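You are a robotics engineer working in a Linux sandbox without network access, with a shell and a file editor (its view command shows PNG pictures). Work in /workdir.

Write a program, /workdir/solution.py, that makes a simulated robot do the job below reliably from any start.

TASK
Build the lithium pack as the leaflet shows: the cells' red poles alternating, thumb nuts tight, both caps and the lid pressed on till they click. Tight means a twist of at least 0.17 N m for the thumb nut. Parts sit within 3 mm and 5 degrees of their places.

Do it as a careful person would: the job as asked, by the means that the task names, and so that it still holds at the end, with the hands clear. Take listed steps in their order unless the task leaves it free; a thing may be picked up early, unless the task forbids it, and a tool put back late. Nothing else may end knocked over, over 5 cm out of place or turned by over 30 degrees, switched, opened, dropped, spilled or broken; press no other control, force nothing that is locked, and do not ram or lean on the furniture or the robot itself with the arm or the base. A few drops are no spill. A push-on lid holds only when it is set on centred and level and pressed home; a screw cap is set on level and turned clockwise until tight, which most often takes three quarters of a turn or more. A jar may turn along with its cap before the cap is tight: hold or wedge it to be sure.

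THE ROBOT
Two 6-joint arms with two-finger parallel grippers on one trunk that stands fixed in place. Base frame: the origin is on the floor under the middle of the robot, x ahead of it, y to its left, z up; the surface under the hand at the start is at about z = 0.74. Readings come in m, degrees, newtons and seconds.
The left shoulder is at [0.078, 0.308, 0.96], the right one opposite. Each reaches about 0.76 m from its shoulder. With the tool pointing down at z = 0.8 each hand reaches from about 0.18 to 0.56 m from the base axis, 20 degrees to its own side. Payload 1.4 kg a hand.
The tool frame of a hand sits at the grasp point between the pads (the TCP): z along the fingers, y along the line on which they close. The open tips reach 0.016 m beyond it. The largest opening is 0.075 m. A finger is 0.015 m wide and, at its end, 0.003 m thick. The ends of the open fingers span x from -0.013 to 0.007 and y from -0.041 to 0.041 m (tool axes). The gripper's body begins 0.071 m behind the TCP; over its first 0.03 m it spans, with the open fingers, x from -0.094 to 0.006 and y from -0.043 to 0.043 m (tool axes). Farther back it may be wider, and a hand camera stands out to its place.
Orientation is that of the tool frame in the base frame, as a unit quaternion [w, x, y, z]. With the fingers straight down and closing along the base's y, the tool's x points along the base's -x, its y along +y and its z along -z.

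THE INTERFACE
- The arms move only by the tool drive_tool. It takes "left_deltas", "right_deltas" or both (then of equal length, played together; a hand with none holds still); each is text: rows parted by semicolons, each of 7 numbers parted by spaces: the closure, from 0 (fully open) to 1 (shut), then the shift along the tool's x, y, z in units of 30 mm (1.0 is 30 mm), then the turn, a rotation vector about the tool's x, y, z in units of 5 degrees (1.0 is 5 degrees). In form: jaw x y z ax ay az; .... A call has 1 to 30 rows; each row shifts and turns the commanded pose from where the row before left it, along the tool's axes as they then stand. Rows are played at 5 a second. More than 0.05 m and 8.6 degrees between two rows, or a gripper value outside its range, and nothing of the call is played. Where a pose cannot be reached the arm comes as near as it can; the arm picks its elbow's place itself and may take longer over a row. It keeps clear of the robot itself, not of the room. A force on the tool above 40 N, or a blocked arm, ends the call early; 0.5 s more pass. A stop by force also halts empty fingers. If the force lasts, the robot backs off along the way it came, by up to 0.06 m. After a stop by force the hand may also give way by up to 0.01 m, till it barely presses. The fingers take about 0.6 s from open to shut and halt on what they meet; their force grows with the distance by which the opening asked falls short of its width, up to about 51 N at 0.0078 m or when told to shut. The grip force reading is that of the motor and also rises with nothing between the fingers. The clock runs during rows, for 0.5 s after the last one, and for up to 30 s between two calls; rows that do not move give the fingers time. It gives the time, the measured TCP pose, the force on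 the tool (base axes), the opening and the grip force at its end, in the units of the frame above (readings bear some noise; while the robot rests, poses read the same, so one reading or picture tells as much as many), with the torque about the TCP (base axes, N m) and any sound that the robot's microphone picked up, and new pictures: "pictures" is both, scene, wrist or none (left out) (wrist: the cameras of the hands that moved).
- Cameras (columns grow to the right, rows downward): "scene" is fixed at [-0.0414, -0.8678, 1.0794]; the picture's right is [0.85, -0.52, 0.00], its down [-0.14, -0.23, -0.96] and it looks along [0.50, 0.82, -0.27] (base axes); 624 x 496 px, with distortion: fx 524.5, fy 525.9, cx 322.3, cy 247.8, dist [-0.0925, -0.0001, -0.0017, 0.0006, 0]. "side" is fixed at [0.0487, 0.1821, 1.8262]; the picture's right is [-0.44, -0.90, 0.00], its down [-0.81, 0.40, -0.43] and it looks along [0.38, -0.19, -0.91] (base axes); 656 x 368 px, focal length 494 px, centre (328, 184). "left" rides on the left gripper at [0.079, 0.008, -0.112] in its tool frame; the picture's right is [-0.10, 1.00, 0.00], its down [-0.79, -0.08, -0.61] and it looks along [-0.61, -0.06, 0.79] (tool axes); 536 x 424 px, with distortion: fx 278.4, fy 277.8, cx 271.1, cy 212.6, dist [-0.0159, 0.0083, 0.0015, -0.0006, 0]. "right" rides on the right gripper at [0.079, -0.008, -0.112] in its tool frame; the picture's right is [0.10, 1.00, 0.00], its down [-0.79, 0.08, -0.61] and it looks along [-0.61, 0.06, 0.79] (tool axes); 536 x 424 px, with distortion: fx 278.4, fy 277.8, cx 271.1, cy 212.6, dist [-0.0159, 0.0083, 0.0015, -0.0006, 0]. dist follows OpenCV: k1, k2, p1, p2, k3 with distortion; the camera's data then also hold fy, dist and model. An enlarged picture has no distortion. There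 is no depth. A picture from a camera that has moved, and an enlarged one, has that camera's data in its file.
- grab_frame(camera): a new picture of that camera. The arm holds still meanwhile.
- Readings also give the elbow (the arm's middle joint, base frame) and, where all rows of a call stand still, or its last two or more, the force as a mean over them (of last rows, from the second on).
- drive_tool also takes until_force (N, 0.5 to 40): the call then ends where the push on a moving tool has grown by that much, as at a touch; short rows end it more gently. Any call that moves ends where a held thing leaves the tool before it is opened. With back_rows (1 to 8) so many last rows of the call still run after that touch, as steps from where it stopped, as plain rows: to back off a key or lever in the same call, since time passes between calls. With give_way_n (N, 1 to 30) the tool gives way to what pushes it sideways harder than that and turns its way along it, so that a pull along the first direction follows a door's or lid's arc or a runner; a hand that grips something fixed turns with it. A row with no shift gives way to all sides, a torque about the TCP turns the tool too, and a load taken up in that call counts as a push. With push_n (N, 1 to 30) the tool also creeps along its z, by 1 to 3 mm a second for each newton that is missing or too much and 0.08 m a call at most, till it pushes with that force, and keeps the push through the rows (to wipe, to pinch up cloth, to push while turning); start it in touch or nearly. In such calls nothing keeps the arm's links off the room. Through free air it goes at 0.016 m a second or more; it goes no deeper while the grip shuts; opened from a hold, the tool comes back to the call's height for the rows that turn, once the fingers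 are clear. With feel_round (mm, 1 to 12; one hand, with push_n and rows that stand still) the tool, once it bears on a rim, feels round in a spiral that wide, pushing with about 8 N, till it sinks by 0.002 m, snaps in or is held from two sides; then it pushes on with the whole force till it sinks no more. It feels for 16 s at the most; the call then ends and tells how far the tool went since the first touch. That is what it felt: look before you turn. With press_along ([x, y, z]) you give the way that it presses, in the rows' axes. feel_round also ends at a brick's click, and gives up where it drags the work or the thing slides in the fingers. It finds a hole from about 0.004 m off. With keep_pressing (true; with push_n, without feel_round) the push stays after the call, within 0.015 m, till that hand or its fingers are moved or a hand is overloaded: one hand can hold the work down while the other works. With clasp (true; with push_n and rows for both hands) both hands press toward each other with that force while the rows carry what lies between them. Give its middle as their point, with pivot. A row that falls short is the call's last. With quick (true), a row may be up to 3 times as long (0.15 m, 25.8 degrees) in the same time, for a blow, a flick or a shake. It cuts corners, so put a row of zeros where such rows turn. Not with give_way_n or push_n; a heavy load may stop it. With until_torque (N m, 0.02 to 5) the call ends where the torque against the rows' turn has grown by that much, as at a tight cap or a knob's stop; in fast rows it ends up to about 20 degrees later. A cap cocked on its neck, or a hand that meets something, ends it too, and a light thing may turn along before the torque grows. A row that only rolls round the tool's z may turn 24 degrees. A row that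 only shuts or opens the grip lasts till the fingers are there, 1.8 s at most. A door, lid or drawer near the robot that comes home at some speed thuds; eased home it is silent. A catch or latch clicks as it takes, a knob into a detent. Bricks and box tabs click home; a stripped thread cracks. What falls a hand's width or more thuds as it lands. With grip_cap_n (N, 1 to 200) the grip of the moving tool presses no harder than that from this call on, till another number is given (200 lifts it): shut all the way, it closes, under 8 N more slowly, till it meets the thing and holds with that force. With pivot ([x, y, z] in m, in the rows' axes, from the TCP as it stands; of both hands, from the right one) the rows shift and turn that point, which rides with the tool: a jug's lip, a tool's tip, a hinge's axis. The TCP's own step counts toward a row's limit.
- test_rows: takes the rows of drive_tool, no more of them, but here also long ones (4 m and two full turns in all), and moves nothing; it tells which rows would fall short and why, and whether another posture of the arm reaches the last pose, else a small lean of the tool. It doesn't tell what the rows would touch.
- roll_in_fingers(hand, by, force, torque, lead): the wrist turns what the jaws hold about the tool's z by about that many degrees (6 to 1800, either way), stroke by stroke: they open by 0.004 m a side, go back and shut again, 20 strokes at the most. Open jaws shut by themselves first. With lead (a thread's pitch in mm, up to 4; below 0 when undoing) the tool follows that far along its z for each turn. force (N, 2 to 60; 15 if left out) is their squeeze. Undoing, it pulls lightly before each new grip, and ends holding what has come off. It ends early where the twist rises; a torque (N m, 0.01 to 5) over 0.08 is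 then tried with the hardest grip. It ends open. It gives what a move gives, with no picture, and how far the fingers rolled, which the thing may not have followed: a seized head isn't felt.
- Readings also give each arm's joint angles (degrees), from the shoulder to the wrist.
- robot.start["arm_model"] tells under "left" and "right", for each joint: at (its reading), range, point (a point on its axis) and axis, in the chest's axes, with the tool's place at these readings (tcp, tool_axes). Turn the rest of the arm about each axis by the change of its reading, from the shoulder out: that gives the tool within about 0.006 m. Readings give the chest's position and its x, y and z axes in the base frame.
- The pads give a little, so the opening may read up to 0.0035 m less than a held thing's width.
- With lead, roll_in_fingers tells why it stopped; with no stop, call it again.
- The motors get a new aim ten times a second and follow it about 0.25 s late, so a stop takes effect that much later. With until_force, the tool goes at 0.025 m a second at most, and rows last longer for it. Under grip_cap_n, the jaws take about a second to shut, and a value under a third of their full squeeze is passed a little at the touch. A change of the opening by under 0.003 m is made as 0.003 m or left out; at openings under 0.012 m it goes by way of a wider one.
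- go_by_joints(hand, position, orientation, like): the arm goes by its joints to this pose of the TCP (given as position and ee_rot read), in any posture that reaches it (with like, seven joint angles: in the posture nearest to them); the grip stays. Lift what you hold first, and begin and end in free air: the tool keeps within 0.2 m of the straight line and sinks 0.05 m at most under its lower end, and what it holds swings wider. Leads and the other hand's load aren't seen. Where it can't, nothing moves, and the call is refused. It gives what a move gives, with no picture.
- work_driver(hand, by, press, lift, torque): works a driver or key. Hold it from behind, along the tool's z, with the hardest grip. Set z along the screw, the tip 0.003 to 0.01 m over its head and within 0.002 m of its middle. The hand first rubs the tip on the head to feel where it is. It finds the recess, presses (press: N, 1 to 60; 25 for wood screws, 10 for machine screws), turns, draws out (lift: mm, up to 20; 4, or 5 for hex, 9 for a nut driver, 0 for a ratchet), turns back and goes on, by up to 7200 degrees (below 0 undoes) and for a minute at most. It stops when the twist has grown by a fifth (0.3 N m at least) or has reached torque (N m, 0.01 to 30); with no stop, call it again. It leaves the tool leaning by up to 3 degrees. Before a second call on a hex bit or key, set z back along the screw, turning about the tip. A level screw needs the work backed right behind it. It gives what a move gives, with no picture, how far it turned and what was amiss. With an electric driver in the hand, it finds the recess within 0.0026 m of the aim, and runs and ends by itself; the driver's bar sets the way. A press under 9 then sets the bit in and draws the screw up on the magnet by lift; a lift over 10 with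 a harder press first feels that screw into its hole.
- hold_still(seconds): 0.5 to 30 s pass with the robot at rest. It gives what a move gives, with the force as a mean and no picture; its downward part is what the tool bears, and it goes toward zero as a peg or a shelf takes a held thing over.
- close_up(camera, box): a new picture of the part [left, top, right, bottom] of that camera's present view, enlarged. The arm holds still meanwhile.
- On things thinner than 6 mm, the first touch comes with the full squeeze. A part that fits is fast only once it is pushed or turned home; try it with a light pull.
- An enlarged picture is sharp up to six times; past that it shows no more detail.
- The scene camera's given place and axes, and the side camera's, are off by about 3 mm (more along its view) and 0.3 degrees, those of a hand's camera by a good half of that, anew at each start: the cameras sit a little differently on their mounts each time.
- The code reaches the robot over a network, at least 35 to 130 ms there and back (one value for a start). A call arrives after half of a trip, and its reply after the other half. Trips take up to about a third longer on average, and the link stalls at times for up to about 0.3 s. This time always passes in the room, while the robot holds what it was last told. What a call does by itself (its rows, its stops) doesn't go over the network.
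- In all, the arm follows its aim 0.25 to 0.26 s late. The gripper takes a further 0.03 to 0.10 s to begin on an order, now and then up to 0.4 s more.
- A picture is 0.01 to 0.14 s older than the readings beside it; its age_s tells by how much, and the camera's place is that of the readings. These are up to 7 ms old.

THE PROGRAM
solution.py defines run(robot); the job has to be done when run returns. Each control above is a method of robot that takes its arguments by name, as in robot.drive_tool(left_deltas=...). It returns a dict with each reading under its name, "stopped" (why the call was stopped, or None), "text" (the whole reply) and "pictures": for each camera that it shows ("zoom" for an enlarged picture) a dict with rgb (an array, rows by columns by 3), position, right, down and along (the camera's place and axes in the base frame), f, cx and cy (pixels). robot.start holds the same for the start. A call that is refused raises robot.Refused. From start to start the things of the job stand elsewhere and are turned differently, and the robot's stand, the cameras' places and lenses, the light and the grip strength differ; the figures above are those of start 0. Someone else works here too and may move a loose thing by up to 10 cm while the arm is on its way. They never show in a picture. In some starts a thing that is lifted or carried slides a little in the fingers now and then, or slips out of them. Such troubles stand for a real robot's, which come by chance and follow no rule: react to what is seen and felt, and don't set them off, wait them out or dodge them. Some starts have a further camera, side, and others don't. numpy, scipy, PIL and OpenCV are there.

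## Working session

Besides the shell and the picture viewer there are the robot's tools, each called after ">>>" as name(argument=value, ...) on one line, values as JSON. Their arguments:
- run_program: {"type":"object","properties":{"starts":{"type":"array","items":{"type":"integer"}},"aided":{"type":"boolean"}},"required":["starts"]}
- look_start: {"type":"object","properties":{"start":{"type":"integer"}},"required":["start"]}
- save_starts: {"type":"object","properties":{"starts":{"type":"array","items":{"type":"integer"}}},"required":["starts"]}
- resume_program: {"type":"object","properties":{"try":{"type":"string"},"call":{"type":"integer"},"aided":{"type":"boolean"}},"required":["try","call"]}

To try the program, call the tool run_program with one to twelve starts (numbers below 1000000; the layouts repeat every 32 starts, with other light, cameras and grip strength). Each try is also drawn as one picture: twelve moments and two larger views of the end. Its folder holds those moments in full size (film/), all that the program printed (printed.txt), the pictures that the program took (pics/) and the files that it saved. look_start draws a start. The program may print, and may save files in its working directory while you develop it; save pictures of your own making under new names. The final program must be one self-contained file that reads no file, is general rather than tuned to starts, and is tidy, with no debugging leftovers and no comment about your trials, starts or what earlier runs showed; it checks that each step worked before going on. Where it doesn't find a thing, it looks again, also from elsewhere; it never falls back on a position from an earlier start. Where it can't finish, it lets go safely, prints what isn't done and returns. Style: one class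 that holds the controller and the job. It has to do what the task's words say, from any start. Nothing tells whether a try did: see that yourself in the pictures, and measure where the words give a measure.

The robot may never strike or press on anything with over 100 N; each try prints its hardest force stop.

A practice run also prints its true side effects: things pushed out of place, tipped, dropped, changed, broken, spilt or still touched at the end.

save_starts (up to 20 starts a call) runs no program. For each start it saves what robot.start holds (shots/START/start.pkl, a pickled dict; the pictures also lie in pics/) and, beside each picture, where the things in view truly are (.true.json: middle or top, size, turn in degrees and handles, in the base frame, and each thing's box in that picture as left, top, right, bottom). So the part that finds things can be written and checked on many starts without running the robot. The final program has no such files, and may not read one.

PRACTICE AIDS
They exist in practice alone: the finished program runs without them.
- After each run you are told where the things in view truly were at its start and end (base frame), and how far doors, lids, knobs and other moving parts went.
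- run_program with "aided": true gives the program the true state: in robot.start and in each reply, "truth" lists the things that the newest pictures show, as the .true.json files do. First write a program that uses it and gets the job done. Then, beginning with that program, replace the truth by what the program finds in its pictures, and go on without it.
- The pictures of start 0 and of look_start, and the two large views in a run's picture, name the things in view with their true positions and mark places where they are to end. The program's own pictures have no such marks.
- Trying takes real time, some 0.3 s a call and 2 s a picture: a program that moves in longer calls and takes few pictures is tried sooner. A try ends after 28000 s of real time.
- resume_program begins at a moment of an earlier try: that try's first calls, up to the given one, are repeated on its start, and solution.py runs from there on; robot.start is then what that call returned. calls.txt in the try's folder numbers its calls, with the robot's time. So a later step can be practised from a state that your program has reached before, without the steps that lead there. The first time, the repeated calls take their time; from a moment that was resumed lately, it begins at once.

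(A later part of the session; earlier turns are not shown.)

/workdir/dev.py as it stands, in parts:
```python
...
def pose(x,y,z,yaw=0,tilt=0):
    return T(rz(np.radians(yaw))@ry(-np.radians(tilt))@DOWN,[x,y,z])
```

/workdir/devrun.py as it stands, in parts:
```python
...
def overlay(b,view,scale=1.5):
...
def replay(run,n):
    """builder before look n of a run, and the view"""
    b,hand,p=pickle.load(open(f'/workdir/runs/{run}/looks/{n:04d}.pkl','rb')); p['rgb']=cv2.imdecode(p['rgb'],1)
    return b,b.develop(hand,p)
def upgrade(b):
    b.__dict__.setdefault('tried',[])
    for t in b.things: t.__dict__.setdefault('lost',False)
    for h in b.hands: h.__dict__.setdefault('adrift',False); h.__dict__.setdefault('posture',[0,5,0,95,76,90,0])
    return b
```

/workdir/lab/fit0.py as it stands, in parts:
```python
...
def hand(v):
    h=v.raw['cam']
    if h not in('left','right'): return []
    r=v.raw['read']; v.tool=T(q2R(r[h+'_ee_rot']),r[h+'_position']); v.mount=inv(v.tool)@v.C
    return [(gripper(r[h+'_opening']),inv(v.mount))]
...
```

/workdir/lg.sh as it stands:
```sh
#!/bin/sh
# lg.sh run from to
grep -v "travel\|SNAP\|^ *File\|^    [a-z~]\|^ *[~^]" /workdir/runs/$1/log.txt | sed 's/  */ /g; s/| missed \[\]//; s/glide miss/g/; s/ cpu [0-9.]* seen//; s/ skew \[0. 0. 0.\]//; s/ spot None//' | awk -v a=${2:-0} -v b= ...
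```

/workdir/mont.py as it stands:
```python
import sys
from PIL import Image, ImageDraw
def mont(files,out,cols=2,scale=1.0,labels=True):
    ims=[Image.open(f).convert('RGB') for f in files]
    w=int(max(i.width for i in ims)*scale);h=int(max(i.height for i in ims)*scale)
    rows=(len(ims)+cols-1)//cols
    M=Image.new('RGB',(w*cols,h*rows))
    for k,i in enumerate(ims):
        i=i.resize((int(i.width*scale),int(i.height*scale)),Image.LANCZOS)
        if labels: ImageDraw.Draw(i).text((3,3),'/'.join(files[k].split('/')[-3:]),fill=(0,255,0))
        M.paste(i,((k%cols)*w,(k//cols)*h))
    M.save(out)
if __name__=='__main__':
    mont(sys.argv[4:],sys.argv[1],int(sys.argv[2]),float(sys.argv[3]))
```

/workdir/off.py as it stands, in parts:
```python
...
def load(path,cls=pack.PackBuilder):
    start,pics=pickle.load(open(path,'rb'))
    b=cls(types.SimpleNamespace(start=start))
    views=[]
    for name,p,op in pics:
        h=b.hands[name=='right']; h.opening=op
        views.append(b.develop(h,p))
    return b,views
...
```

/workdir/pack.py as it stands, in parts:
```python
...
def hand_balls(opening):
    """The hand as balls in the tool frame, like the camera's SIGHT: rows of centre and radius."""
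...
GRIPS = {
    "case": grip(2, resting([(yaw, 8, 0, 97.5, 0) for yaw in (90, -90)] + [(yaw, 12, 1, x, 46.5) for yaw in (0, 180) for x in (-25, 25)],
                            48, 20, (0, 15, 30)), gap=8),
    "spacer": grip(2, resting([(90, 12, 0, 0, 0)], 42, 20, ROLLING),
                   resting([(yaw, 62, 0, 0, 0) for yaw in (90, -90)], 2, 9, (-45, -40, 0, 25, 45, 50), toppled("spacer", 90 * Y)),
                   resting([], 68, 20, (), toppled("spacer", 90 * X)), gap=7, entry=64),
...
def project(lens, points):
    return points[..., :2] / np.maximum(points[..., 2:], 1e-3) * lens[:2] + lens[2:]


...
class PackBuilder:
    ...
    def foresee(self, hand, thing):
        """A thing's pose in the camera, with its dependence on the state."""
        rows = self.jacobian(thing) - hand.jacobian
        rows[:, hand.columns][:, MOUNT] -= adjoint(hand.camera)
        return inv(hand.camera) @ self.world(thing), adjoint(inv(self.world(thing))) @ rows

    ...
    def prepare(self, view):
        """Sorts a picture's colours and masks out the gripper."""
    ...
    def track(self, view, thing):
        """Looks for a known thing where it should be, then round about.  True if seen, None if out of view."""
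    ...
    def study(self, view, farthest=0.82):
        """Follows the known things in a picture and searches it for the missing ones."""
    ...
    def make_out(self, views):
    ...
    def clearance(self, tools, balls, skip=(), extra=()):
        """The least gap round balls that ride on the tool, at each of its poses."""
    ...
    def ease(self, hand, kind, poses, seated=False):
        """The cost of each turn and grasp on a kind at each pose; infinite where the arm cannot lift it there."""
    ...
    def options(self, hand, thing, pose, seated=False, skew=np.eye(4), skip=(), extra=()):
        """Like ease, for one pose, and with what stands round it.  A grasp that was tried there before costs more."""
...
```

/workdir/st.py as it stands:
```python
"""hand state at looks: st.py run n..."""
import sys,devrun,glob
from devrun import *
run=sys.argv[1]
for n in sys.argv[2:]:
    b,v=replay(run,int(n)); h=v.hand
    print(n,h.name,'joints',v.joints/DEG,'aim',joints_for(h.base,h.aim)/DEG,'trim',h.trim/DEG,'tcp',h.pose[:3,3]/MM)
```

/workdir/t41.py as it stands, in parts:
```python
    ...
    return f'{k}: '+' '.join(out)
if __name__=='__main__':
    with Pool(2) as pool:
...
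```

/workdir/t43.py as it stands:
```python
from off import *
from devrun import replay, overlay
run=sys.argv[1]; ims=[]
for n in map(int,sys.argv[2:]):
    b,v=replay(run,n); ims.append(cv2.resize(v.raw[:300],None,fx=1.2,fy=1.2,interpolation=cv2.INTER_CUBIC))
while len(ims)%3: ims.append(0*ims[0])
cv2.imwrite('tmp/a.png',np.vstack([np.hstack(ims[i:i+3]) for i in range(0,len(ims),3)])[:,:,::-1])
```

View /workdir/tmp/a.png

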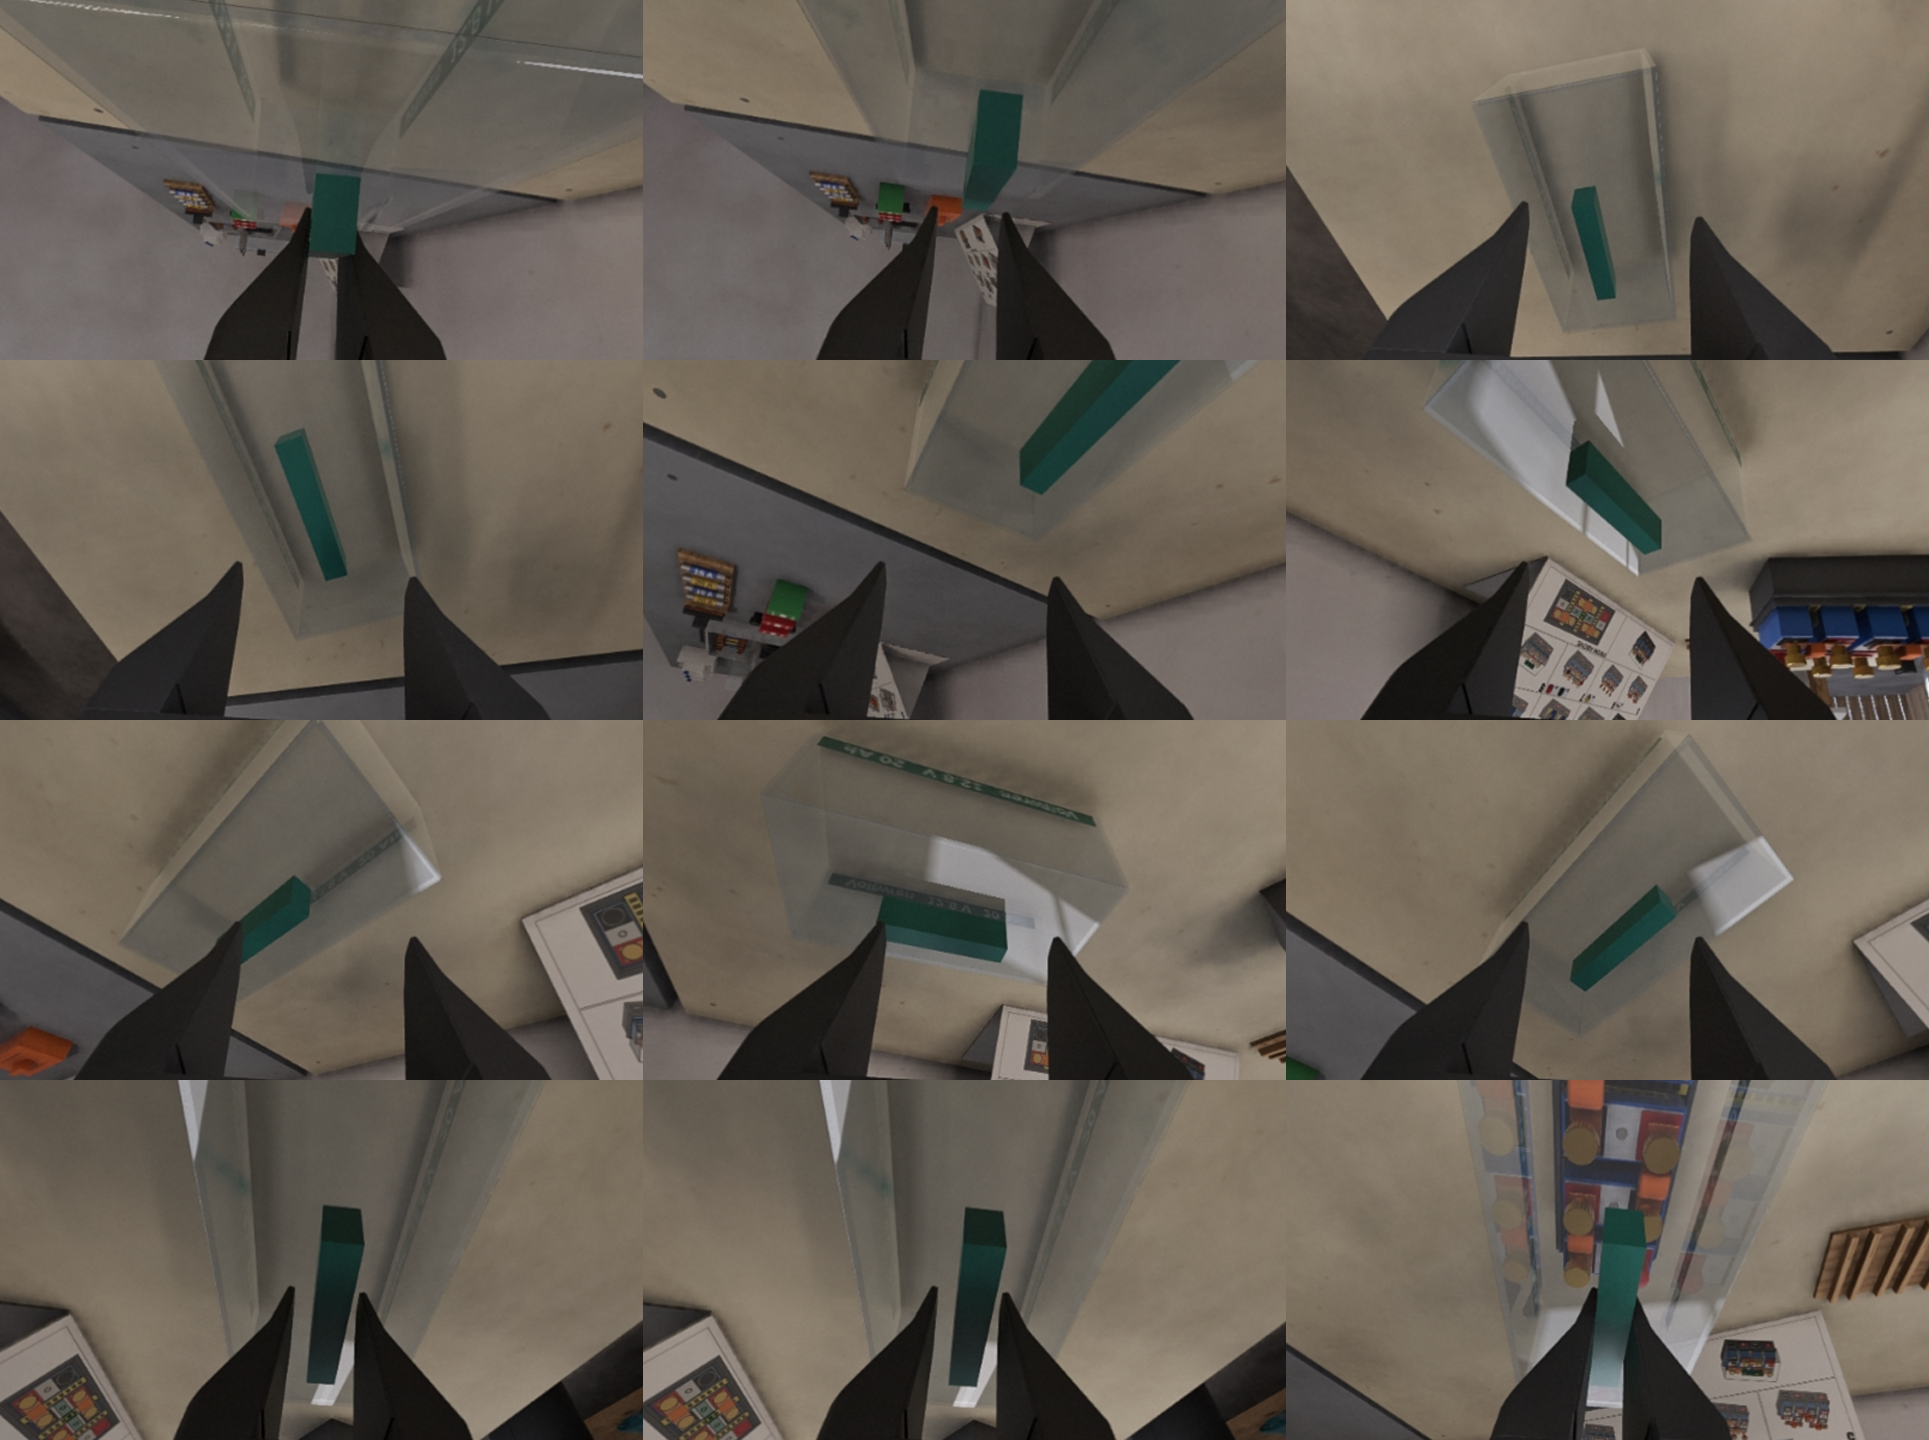

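```bash
cd /workdir; ./lg.sh 028_start12 488 530 190; echo ....; ./lg.sh 028_start12 735 862 150 | grep -v "jaws\|look_at" | head -60
```

```text
 488 725.9 look left redcap19 nut14 bar10 spacer9 spacer7 cell3  
 489 727.1 g [-0.3 0.2 0.2] [-0. -0.2 -0.1] F [1.2 0.7 0.6] z 30.5
 489 727.1 line_up left nut 14 0.0012
 490 727.1 look left redcap19 nut14 bar10 spacer9 spacer7 cell4 cell3  
 491 728.5 jaws 0.0 -> 20.2 53.8
 491 728.5 lift left 0.021
 492 729.6 g [-1.9 2.3 -5.7] [ 0.1 0.6 -0.2] F [ 0.8 -0.3 -1.6] z 14.8
 493 729.6 look left redcap19 nut14 bar10 spacer9 spacer7 cell3  in hand [-0.2 -0.1 -0.4 0. 0.7 0. ]
 493 729.6 insert [left nut 14 tilt 0 g1 cost 0.0] nut at (-25, -25)
 494 732.4 ! drive_tool {} stopped in row 6 (left hand): the held thing left the tool []
 494 732.4 TROUBLE stopped in row 6 (left hand): the held thing left the tool; the commanded pose is now the measured one
 494 732.4 recover
 494 732.4 empty left
 495 733.5 forget nut 14
 495 733.5 search 
 495 733.5 look_at 
 496 734.8 jaws 75.0 -> 75.0 0.0
 496 734.8 anchor left
 500 738.7 forget nut 14
 500 738.7 look left redcap19 nut18 nut16 nut15 nut13 bar11 bar10 spacer8 spacer7 cell5 cell4 cell3 cell2 rack1 case0 nut14  
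 500 738.7 fill nut at (-25, -25)
 500 738.7 take [right nut 15 tilt 0 g1 cost 5.4 spot [0.325, -0.114]]
 502 748.1 jaws 31.5 -> 30.9 0.1
 504 751.6 look right blackcap20 nut17 nut16 lid6 | missed ['nut 15'] 
 505 751.6 forget nut 15
 506 751.6 forget nut 15
 506 751.6 look right blackcap20 nut17 nut16 lid6 nut15  
 506 751.6 TROUBLE things have moved round the nut
 506 751.6 recover
 506 751.6 search 
 506 751.6 fill nut at (-25, -25)
 506 751.6 take [left nut 15 tilt 0 g1 cost 1.0]
 508 756.8 jaws 31.5 -> 31.5 0.0
 511 766.7 look left blackcap20 nut18 nut17 nut15 bar10 cell4 case0  
 511 766.7 line_up left nut 15 0.0015
 512 768.2 g [0.5 1.2 1.5] [-0. 0. -0.1] F [ 0.3 -0.8 0.7] z 47.1
 513 768.2 look left blackcap20 nut18 nut17 nut15 bar10 cell4 case0  
 514 769.5 g [-0.7 1. 0.7] [-0.1 -0. -0. ] F [-2.1 2.4 1. ] z 31.2
 514 769.5 line_up left nut 15 0.0012
 515 770.3 g [-1.1 1.4 -1. ] [ 0.2 -0.2 -0.1] F [-1.9 2.7 0.7] z 29.6
 516 771.0 g [-0.9 0.8 -0.8] [ 0.1 -0.1 0.3] F [-2.1 4.6 -0.6] z 29.7
 517 771.0 look left blackcap20 nut17 nut15 bar10 case0  
 518 772.4 jaws 0.0 -> 20.5 54.2
 518 772.4 lift left 0.021
 519 773.5 g [-2. 2.4 -8.9] [ 0.9 -0.3 0.4] F [-2.1 3.4 -0.4] z 11.9
 520 773.5 look left blackcap20 nut18 nut17 nut15 bar10 cell4 case0  in hand [-0. -0.1 -0.6 0. 0.4 -0. ]
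 520 773.5 insert [left nut 15 tilt 0 g1 cost 1.0] nut at (-25, -25)
 522 779.7 look left redcap19 nut18 nut16 nut15 nut14 nut13 bar12 bar11 bar10 spacer9 spacer8 cell4 cell3 cell2 case0  in hand [-0. -0.1 -0.6 0. 0.6 -0. ]
 522 779.7 line_up left nut 15 0.0006 
 523 781.1 g [-1.3 -1.4 -0.2] [0. 0.1 0.2] F [-0.2 0.4 0.8] z 125.9
 524 781.9 g [ 0.3 -0. 0.1] [-0.1 -0.2 -0.1] F [ 7.6 -6.4 0.6] z 126.2
 525 781.9 look left redcap19 nut18 nut16 nut15 nut14 nut13 bar12 bar11 bar10 spacer9 spacer8 cell4 cell3 cell2 case0  in hand [-0.1 -0.2 -0.6 -0.1 0.7 -0. ]
 526 783.9 g [0.1 1.1 7.1] [-0.1 -0.1 -0.1] F [ 2.5 -1.7 3.9] z 115.2
 526 783.9 LANDED nut [ 1. -0.4 3.1] tilt 0.1 in
 527 784.6 g [-0. 1.1 6.1] [-0.2 -0.2 -0.1] F [ 2.5 -1.8 3.2] z 115.2
 527 784.6 fasten left nut at (-25, -25)
 528 788.3 swing -92 Mz 0.08 nut [-23.8 -26.3 115.2]
 528 788.3 release left case 0
 528 788.3 bear left 0
 530 790.1 jaws 31.5 -> 31.5 0.1
....
 735 1170.7 swing 225 Mz -0.06 nut [ 25.1 25. 114.2]
 735 1170.7 line_up left nut 17 0.0015
 736 1171.4 g [ 0.1 -0.6 -0.3] [ 0.1 -0.1 0.1] F [ 2.3 -1. -0.3] z 146.3
 737 1171.4 look left nut18 nut17 nut16 nut15 nut13 bar12 bar11 bar10 spacer9 spacer7 cell5 cell4 cell3 cell2 case0  
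 740 1181.2 swing -221 Mz 0.0 nut [ 25.1 25. 113.6]
 743 1190.9 swing 222 Mz 0.02 nut [ 25.1 25. 113.6]
 743 1190.9 line_up left nut 17 0.0015
 744 1190.9 look left nut17 nut16 nut15 nut13 bar12 bar11 bar10 spacer9 spacer7 cell5 cell4 cell3 cell2 case0  
 747 1201.0 swing -226 Mz 0.07 nut [ 25. 25. 113.1]
 750 1210.4 swing 226 Mz -0.06 nut [ 25. 25. 113.1]
 750 1210.4 line_up left nut 17 0.0015
 751 1210.4 look left nut17 nut16 nut15 nut13 bar12 bar11 bar10 spacer9 spacer7 cell5 cell4 cell3 cell2 case0  
 753 1216.8 ! drive_tool {'until_torque': 0.22} stopped in row 15 (left hand): the torque grew by the amount asked []
 753 1216.8 swing -81 Mz -0.06 nut [ 25.1 25. 112.1]
 754 1217.8 anchor left
 756 1220.9 swing 52 Mz -0.01 nut [ 25.1 25. 112.1]
 756 1220.9 line_up left nut 17 0.0015
 757 1221.7 g [-0.4 0.5 -0.6] [-0.2 0. 0. ] F [-0.7 -0.6 -0.6] z 144.0
 758 1221.7 look left nut18 nut17 nut15 nut13 bar12 bar11 bar10 spacer9 spacer8 spacer7 cell5 cell4 cell3 cell2 case0  
 760 1224.2 ! drive_tool {'until_torque': 0.22} stopped in row 3 (left hand): the torque grew by the amount asked []
 760 1224.2 swing -2 Mz -0.03 nut [ 25. 25. 111.9]
 761 1225.2 withdraw left nut 17
 761 1225.2 anchor left
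 763 1227.1 g [-0.9 0.8 -2.6] [-0.3 -0. 0. ] F [ 0.1 0.8 -0.8] z 162.6
 764 1227.1 look left nut18 nut17 nut15 nut13 bar12 bar11 bar10 spacer9 spacer8 spacer7 cell5 cell4 cell3 cell2 case0  
 764 1227.1 INSPECT nut at (25, 25) [1. 0.1 0.1] True True
 764 1227.1 fill nut at (75, 25)
 764 1227.1 bring_case
 764 1227.1 forget nut 14
 764 1227.1 search 
 768 1235.2 forget nut 14
 768 1235.2 look left blackcap20 redcap19 nut18 nut17 nut15 nut13 bar12 bar11 bar10 spacer9 spacer7 lid6 cell4 cell3 cell2 case0 nut14  
 768 1235.2 fill nut at (75, 25)
 768 1235.2 bring_case
 768 1235.2 forget nut 14
 768 1235.2 search 
 772 1240.6 forget nut 14
 772 1240.6 look left blackcap20 redcap19 nut18 nut13 bar11 bar10 spacer9 spacer8 spacer7 cell5 cell4 cell3 cell2 case0 nut14  
 772 1240.6 fill nut at (75, 25)
 772 1240.6 bring_case
 772 1240.6 forget nut 14
 772 1240.6 search 
 776 1244.8 forget nut 14
 776 1244.8 look left blackcap20 redcap19 nut18 nut17 bar11 bar10 spacer8 spacer7 cell5 cell4 cell3 cell2 rack1 case0 nut14  
 776 1244.8 fill nut at (75, 25)
 776 1244.8 bring_case
 776 1244.8 forget nut 14
 776 1244.8 search 
 780 1249.4 forget nut 14
 780 1249.4 look left blackcap20 redcap19 nut17 nut15 nut13 bar12 bar11 bar10 spacer9 spacer7 cell4 cell3 cell2 case0 nut14  
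 780 1249.4 fill nut at (75, 25)
 780 1249.4 bring_case
 780 1249.4 forget nut 14
 780 1249.4 search 
 784 1253.1 forget nut 14
 784 1253.1 look left blackcap20 redcap19 nut18 nut17 nut15 nut13 bar12 bar10 spacer9 spacer7 cell4 cell3 cell2 case0 nut14  
 784 1253.1 fill nut at (75, 25)
 784 1253.1 bring_case
 784 1253.1 forget nut 14
 784 1253.1 search 
```

```bash
cd /workdir; cat > t44.py <<'EOF'
from off import *
import devrun
from devrun import replay, overlay
b=pickle.load(open('runs/028_start12/state_768.pkl','rb'))
t=b.things[14]; print(t.name,t.known,t.lost,np.round(t.pose,3).tolist())
g=GRIPS['nut']
np.set_printoptions(precision=1,suppress=True,linewidth=200)
for h in b.hands:
    e=b.ease(h,'nut',t.pose); o=b.options(h,t,t.pose)
    print(h.name,'ease',e.min(0)); print('opt',o.min(0))
    tools=t.pose@g.turns[:,None]@g.poses
    for k in np.flatnonzero(np.isfinite(e.min(0))):
        for i in np.flatnonzero(np.isfinite(e[:,k])):
            print(k,i,round(e[i,k],1),'tilt',round(np.degrees(np.arccos(-tools[i,k,2,2]))),'gap',np.round(b.clearance(tools[i,k][None],hand_balls(0.0315),[t])*1000))
b2,v=replay('028_start12',767); b2.study(v)
cv2.imwrite('tmp/a.png',overlay(b2,v)[:,:,::-1])
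EOF
ls runs/028_start12/looks | grep 076; python3 t44.py
```

```text
0764.pkl
0767.pkl
0768.pkl
nut 14 True False [[0.0, -0.13, -0.991, 0.266], [-0.0, -0.991, 0.13, 0.007], [-1.0, 0.0, -0.0, 0.751], [0.0, 0.0, 0.0, 1.0]]
left ease [inf inf inf inf inf inf 2.8 2.3 2.8 3.2 inf inf 0.  0.7 inf inf]
opt [inf inf inf inf inf inf inf inf inf inf inf inf inf inf inf inf]
6 0 2.8 tilt 40 gap [-73.]
7 12 2.3 tilt 45 gap [-94.]
8 12 2.8 tilt 50 gap [-106.]
9 0 3.2 tilt 45 gap [-81.]
12 0 0.0 tilt 0 gap [-23.]
12 1 0.3 tilt 15 gap [-25.]
12 23 0.2 tilt 15 gap [-13.]
13 0 0.7 tilt 25 gap [-41.]
13 1 0.9 tilt 29 gap [-43.]
13 23 0.9 tilt 29 gap [-43.]
right ease [inf inf inf inf inf inf 1.8 2.3 2.8 2.3 0.5 inf 0.  0.7 inf inf]
opt [inf inf inf inf inf inf inf inf inf inf inf inf inf inf inf inf]
6 0 1.8 tilt 40 gap [-73.]
7 12 2.3 tilt 45 gap [-94.]
8 12 2.8 tilt 50 gap [-106.]
9 0 2.3 tilt 45 gap [-81.]
10 0 0.7 tilt 0 gap [-22.]
10 1 0.5 tilt 15 gap [-19.]
10 23 1.2 tilt 15 gap [-25.]
12 0 0.0 tilt 0 gap [-23.]
12 1 0.3 tilt 15 gap [-25.]
12 23 0.2 tilt 15 gap [-13.]
13 0 0.7 tilt 25 gap [-41.]
13 1 0.9 tilt 29 gap [-43.]
13 23 0.9 tilt 29 gap [-43.]
```

View /workdir/tmp/a.png

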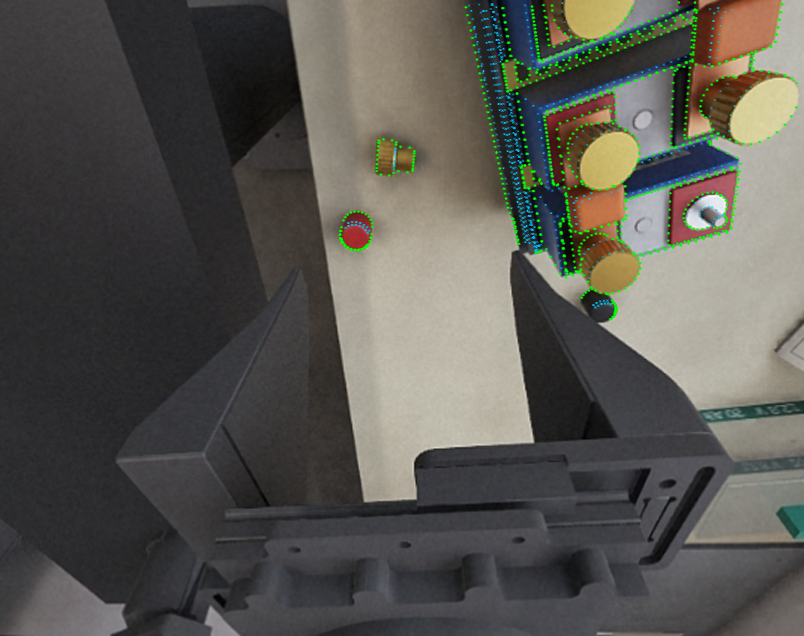

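```bash
cd /workdir; ./lg.sh 028_start8 368 398 190; python3 st.py 028_start8 382 385; ./lg.sh 028_start11 258 275 150;  python3 t43.py 028_start11 263 269 272; cp tmp/a.png tmp/b.png; python3 t43.py 028_start8 382 385 391; python3 mont.py tmp/c.png 1 0.8 tmp/a.png tmp/b.png
```

```text
 368 488.4 g [ 0.7 -0.5 5.4] [ 0.2 -0.3 0.1] F [ 0. -0.5 -3.8] z 7.3
 368 488.4 fasten left cell at (-25, 0)
 368 488.4 bear left -3
 369 490.0 release left case 0
 369 490.0 bear left 0
 371 492.3 jaws 44.0 -> 43.7 0.1
 371 492.3 withdraw left cell 3
 372 493.9 g [-0.3 0. -5.9] [-0.3 0.3 0.1] F [ 0. -1. -1.5] z 126.4
 373 493.9 look left redcap19 nut17 nut14 nut13 bar11 bar10 spacer9 spacer8 spacer7 lid6 cell4 cell3 cell2 rack1 case0  
 373 493.9 INSPECT cell at (-25, 0) [ 0.6 -0.6 0.1] True True
 373 493.9 fill cell at (75, 0)
 373 493.9 take [left cell 5 tilt 50 g6 cost 16.7 skew [-1.7 9.9 19.9] spot [0.53, -0.165]]
 374 496.0 jaws 71.8 -> 71.7 0.1
 376 500.8 look left blackcap20 redcap19 nut17 nut15 bar12 bar11 bar10 lid6 cell5  
 376 500.8 line_up left cell 5 0.0015
 377 502.0 g [ 0.1 0.1 -1.5] [-0.3 0.1 0.2] F [-8.1 0.4 -0.1] z 119.2
 378 502.0 look left blackcap20 redcap19 nut17 nut16 nut15 bar12 bar11 bar10 lid6 cell5  
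 379 503.6 g [0.2 0.5 2.1] [-0.5 -0.1 0.3] F [-5.3 0.8 0.7] z 89.9
 379 503.6 line_up left cell 5 0.0012
 380 503.6 look left blackcap20 redcap19 nut17 nut16 nut15 bar12 bar11 bar10 cell5  
 381 504.6 g [-0.6 -0.7 -0.4] [ 0.1 -0.2 0.4] F [ 9.9 -0.7 -2.1] z 87.3
 382 504.6 look left blackcap20 redcap19 nut17 nut16 nut15 bar12 bar11 bar10 cell5  
 383 506.6 jaws 0.0 -> 36.0 55.2
 383 506.6 lift left 0.039
 384 509.2 g [-3.6 -0.4 -3.9] [ 0.5 -0.1 -0.3] F [-12.7 1.1 -7.2] z 34.0
 385 509.2 look left blackcap20 redcap19 nut17 nut16 nut15 bar12 bar11 bar10 lid6 cell5  in hand [-0.7 2. -0.5 -6.2 -0.4 -4.6]
 385 509.2 set_down [left cell 5 tilt 50 g6 cost 16.7 skew [-1.7 9.9 19.9] spot [0.53, -0.165]]
 386 514.1 ! drive_tool {} stopped in row 17 (left hand): the arm was blocked []
 386 514.1 TROUBLE stopped in row 17 (left hand): the arm was blocked; the commanded pose is now the measured one
 386 514.1 recover
 386 514.1 empty left
 387 515.1 set_down [left cell 5 tilt 50 g6 cost 8.3 spot [0.522, -0.139]]
 387 515.1 anchor left
 390 517.8 look left blackcap20 redcap19 nut16 nut15 bar12 bar11 bar10 lid6 cell5  in hand [ 0.5 3.3 -1.7 -5.5 -0.2 -4.8]
 391 519.2 g [0.1 1. 7.2] [-0.2 -0.4 0.3] F [10. -6.5 -6.6] z 13.2
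 392 520.0 g [-0.1 1.5 -1. ] [-0.2 -0. -0.1] F [-5.3 3.6 -4.9] z 5.0
 393 521.2 g [2.9 0.1 4.6] [-0.4 -0.5 0. ] F [ 1.8 -1.3 -4. ] z 0.6
 393 521.2 release left 
 393 521.2 bear left 0
 395 524.0 jaws 44.0 -> 43.7 0.1
 395 524.0 withdraw left cell 5
 396 525.4 g [-1. 0.8 -5.2] [ 0.1 0.4 -0.1] F [-1. 0.8 -3.3] z 119.8
 397 525.4 look left blackcap20 redcap19 nut16 nut15 bar12 bar11 bar10 lid6 cell5  
 397 525.4 search 
 397 525.4 fill cell at (75, 0)
 397 525.4 take [right cell 5 tilt 0 g22 cost 3.9]
382 left joints [-10.4  57.9 -27.9 -70.5 -40.5 -51.6] aim [-10.4  57.4 -26.7 -71.1 -40.7 -51.4] trim [ 0.  -0.4  1.2 -0.7 -0.4 -0. ] tcp [649.1 110.  827.3]
385 left joints [-10.5  55.4 -31.7 -63.4 -40.6 -51.4] aim [-10.4  52.2 -32.6 -67.3 -42.6 -51.8] trim [ 0.  -0.4  1.2 -0.7 -0.4 -0. ] tcp [646.  112.2 860. ]
 259 339.8 forget black cap 20
 259 339.8 look right nut13 cell5 blackcap20 | missed ['black cap 20'] 
 260 341.7 jaws 0.0 -> 35.8 52.6
 260 341.7 lift right 0.039
 261 343.7 g [ 0.4 2.2 -7.2] [-0.2 -0.2 -0.1] F [-0.8 0.2 -7.3] z 30.8
 263 343.7 forget black cap 20
 263 343.7 look right nut13 cell5 cell3 blackcap20 | missed ['black cap 20'] in hand [-0.7 0.1 0.7 -0.2 -0. 0. ]
 263 343.7 insert [right cell 5 tilt 0 g22 cost 2.0] cell at (75, 0)
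 264 348.2 ! drive_tool {} stopped in row 11 (right hand): the held thing left the tool ['heard: thud']
 264 348.2 TROUBLE stopped in row 11 (right hand): the held thing left the tool; the commanded pose is now the measured one
 264 348.2 recover
 264 348.2 empty right
 265 349.1 forget cell 5
 265 349.1 search 
 265 349.1 look_at 
 266 350.4 jaws 75.0 -> 74.6 0.1
 266 350.4 anchor right
 269 353.1 look right nut13 rack1 | missed ['cell 5', 'black cap 20'] 
 269 353.1 look_at 
 270 354.7 jaws 75.0 -> 74.6 0.0
 272 357.9 look right | missed ['cell 5', 'black cap 20'] 
 272 357.9 look_at 
 273 359.6 jaws 75.0 -> 74.6 0.2Traceback (most recent call last):
  File "/workdir/t43.py", line 5, in <module>
    b,v=replay(run,n); ims.append(cv2.resize(v.raw[:300],None,fx=1.2,fy=1.2,interpolation=cv2.INTER_CUBIC))
        ~~~~~~^^^^^^^
  File "/workdir/devrun.py", line 116, in replay
    b,hand,p=pickle.load(open(f'/workdir/runs/{run}/looks/{n:04d}.pkl','rb')); p['rgb']=cv2.imdecode(p['rgb'],1)
                         ~~~~^^^^^^^^^^^^^^^^^^^^^^^^^^^^^^^^^^^^^^^^^^^^^^^
FileNotFoundError: [Errno 2] No such file or directory: '/workdir/runs/028_start8/looks/0391.pkl'
```

```bash
cd /workdir; python3 t43.py 028_start8 382 385 390; python3 mont.py tmp/c.png 1 0.9 tmp/a.png tmp/b.png; ./lg.sh 028_start11 0 264 170 | grep -n "black cap 20" | head -20
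```

```text
285: 240 313.2 look left spacer7 cell5 cell3 case0 | missed ['black cap 20'] in hand [-1.4 0. 0.7 -0. -0.3 -0.2]
294: 247 320.2 forget black cap 20
295: 248 320.2 forget black cap 20
296: 248 320.2 look left spacer7 cell5 cell3 case0 blackcap20 | missed ['black cap 20'] 
300: 252 333.4 look right nut13 spacer7 cell5 cell3 rack1 case0 | missed ['black cap 20'] 
304: 256 336.4 forget black cap 20
305: 256 336.4 look right nut13 cell5 cell3 rack1 blackcap20 | missed ['black cap 20'] 
308: 259 339.8 forget black cap 20
309: 259 339.8 look right nut13 cell5 blackcap20 | missed ['black cap 20'] 
313: 263 343.7 forget black cap 20
314: 263 343.7 look right nut13 cell5 cell3 blackcap20 | missed ['black cap 20'] in hand [-0.7 0.1 0.7 -0.2 -0. 0. ]
```

View /workdir/tmp/c.png

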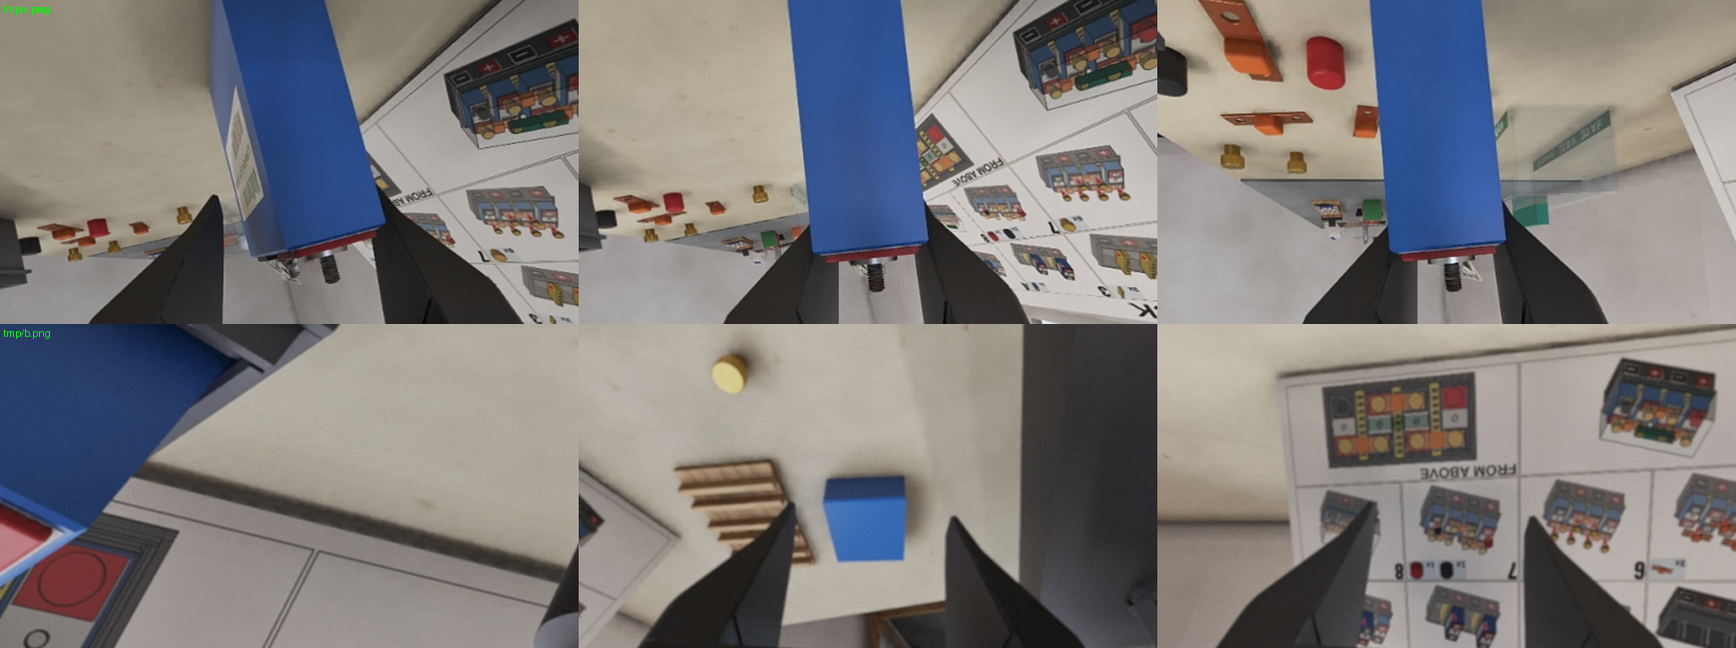

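```bash
cd /workdir; ls runs/028_start11/*.pkl | tr '\n' ' ' | sed 's/runs.028_start11.//g'; python3 - <<'EOF'
from off import *
import devrun
from devrun import replay, overlay
ims=[]
for n in (240,247):
    b,v=replay('028_start11',n); t=b.things[20]; print(t.pose[:3,3], t.known,t.misses)
    b.prepare(v); 
    orig=b.align
    def al(view,thing,*a):
        f=orig(view,thing,*a); print(n,thing.name,None if f is None else (f.count,round(f.quality,2),round(f.weakest,2))); return f
    b.align=al
    print(b.track(v,t), b.foresee(v.hand,t)[0][:3,3])
    im=overlay(b,v); px=project(v.lens,b.foresee(v.hand,t)[0][None,:3,3])[0]*1.5; cv2.circle(im,tuple(px.astype(int)),25,(255,0,0),1)
    ims.append(im)
cv2.imwrite('tmp/a.png',np.hstack(ims)[:,:,::-1])
EOF
```

```text
state_104.pkl state_109.pkl state_119.pkl state_145.pkl state_150.pkl state_165.pkl state_184.pkl state_189.pkl state_203.pkl state_215.pkl state_222.pkl state_227.pkl state_248.pkl state_263.pkl state_28.pkl state_317.pkl state_364.pkl state_39.pkl state_407.pkl state_450.pkl state_493.pkl state_536.pkl state_54.pkl state_579.pkl state_59.pkl state_622.pkl state_665.pkl state_69.pkl state_708.pkl state_752.pkl state_78.pkl state_795.pkl state_83.pkl state_839.pkl state_96.pkl [0.2 0.1 0.7] True 0
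240 black cap 20 (np.int64(48), np.float64(0.0), np.float64(0.04))
240 black cap 20 (np.int64(41), np.float64(0.1), np.float64(0.1))
False [ 0.1 -0.1  0.2]
[0.2 0.1 0.7] True 1
247 black cap 20 (np.int64(51), np.float64(0.0), np.float64(0.04))
247 black cap 20 (np.int64(41), np.float64(0.15), np.float64(0.18))
False [ 0.1 -0.1  0.3]
```

View /workdir/tmp/a.png

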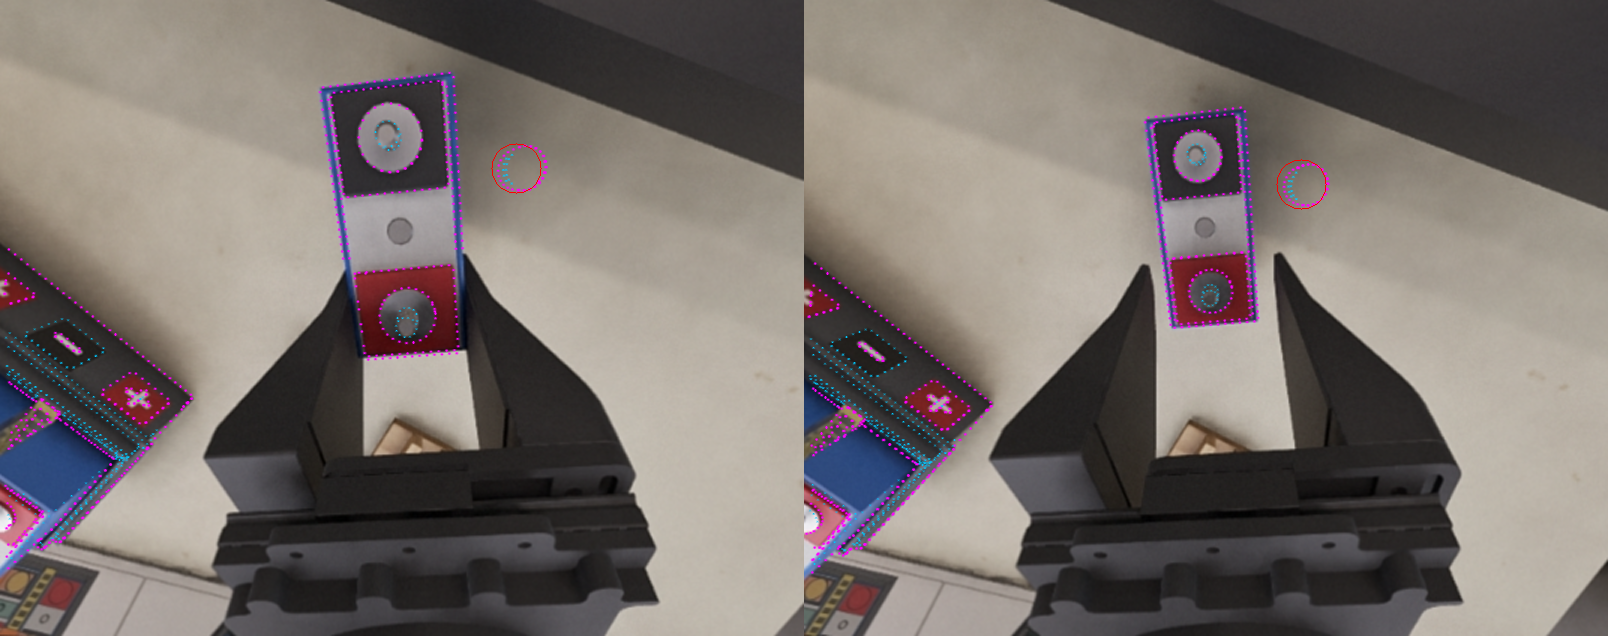

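```bash
cd /workdir; cat > t45.py <<'EOF'
"""re-run the survey of a dev run offline; count sightings"""
from off import *
import devrun
from devrun import replay, overlay
from multiprocessing import Pool
def survey(run):
    ns=sorted(int(f[:4]) for f in os.listdir(f'runs/{run}/looks'))[:12]
    b,_=replay(run,ns[0]); devrun.upgrade(b); views=[]
    for n in ns:
        b2,v=replay(run,n); v.hand=b.hands[v.hand.name=='right']; views.append(v)
    b.make_out(views); return b,views
def one(run):
    b,views=survey(run)
    for v in views: v.seen=[]; b.study(v)
    return run+' '+' '.join(f"{t.name.replace(' ','')}:{sum(t in v.seen for v in views)}" for t in b.things if sum(t in v.seen for v in views)<3)
if __name__=='__main__':
    with Pool(2) as pool:
        for r in pool.imap(one,sys.argv[1:]): print(r,flush=True)
EOF
time python3 t45.py 028_start{8..15}; python3 - <<'EOF'
from t45 import *
b,views=survey('028_start11'); t=b.things[20]; print(t.pose[:3,3].tolist()); ims=[]
for v in views:
    if t in v.seen:
        b.prepare(v); im=overlay(b,v); px=project(v.lens,b.foresee(v.hand,t)[0][None,:3,3])[0]*1.5; cv2.circle(im,tuple(px.astype(int)),25,(255,0,0),1); ims.append(im)
cv2.imwrite('tmp/a.png',np.hstack(ims[:2])[:,:,::-1])
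EOF
```

```text
028_start8 spacer9:1
028_start9 spacer8:2 bar11:2 nut18:0
028_start10 cell5:2 nut17:2 nut18:2
028_start11 bar12:1 nut18:1 blackcap20:2
028_start12 cell4:2 nut18:2
028_start13 spacer9:2 redcap19:2
028_start14 cell5:2
028_start15 lid6:2
[0.18622592853465567, -0.47848166917683094, 0.7400344234650671]
real	0m44.252s
user	1m23.049s
sys	0m1.225s
```

View /workdir/tmp/a.png

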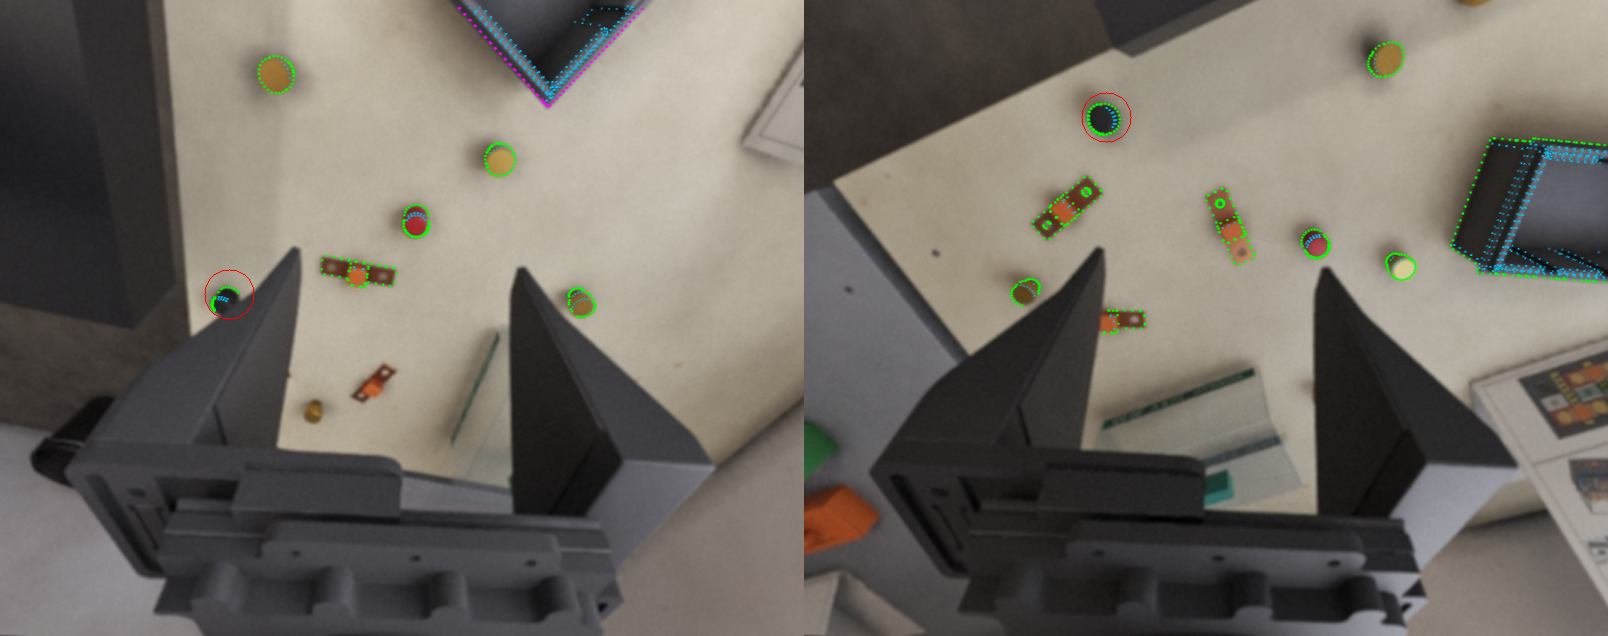

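```bash
cd /workdir; python3 - <<'EOF'
from t45 import *
b=pickle.load(open('runs/028_start11/state_28.pkl','rb')); print(b.things[20].pose[:3,3].tolist())
b,views=survey('028_start11'); t=b.things[20]; print(t.pose[:3,3].tolist())
for n in sorted(int(f[:4]) for f in os.listdir('runs/028_start11/looks'))[11:200:4]:
    b,v=replay('028_start11',n); print(n,np.round(b.things[20].pose[:3,3],3).tolist(),end='; ')
    if n>245: break
EOF
./lg.sh 028_start11 0 240 220 | grep "blackcap20" | cut -c1-200
```

```text
[0.1933936041544786, 0.14482643272123943, 0.7399975253017119]
[0.18622592853465567, -0.47848166917683094, 0.7400344234650671]
27 [0.0, 0.0, 0.0]; 39 [0.193, 0.145, 0.74]; 59 [0.193, 0.145, 0.74]; 69 [0.193, 0.145, 0.74]; 86 [0.193, 0.145, 0.74]; 98 [0.193, 0.145, 0.74]; 114 [0.193, 0.145, 0.74]; 127 [0.193, 0.145, 0.74]; 150 [0.193, 0.145, 0.74]; 162 [0.193, 0.144, 0.74]; 176 [0.193, 0.145, 0.74]; 194 [0.193, 0.145, 0.74]; 208 [0.193, 0.144, 0.74]; 220 [0.193, 0.144, 0.74]; 235 [0.193, 0.144, 0.74]; 248 [0.611, -0.11, 0.751];  203 261.2 look right blackcap20 nut13 spacer7 cell5 cell3 rack1 case0 cell2  
```

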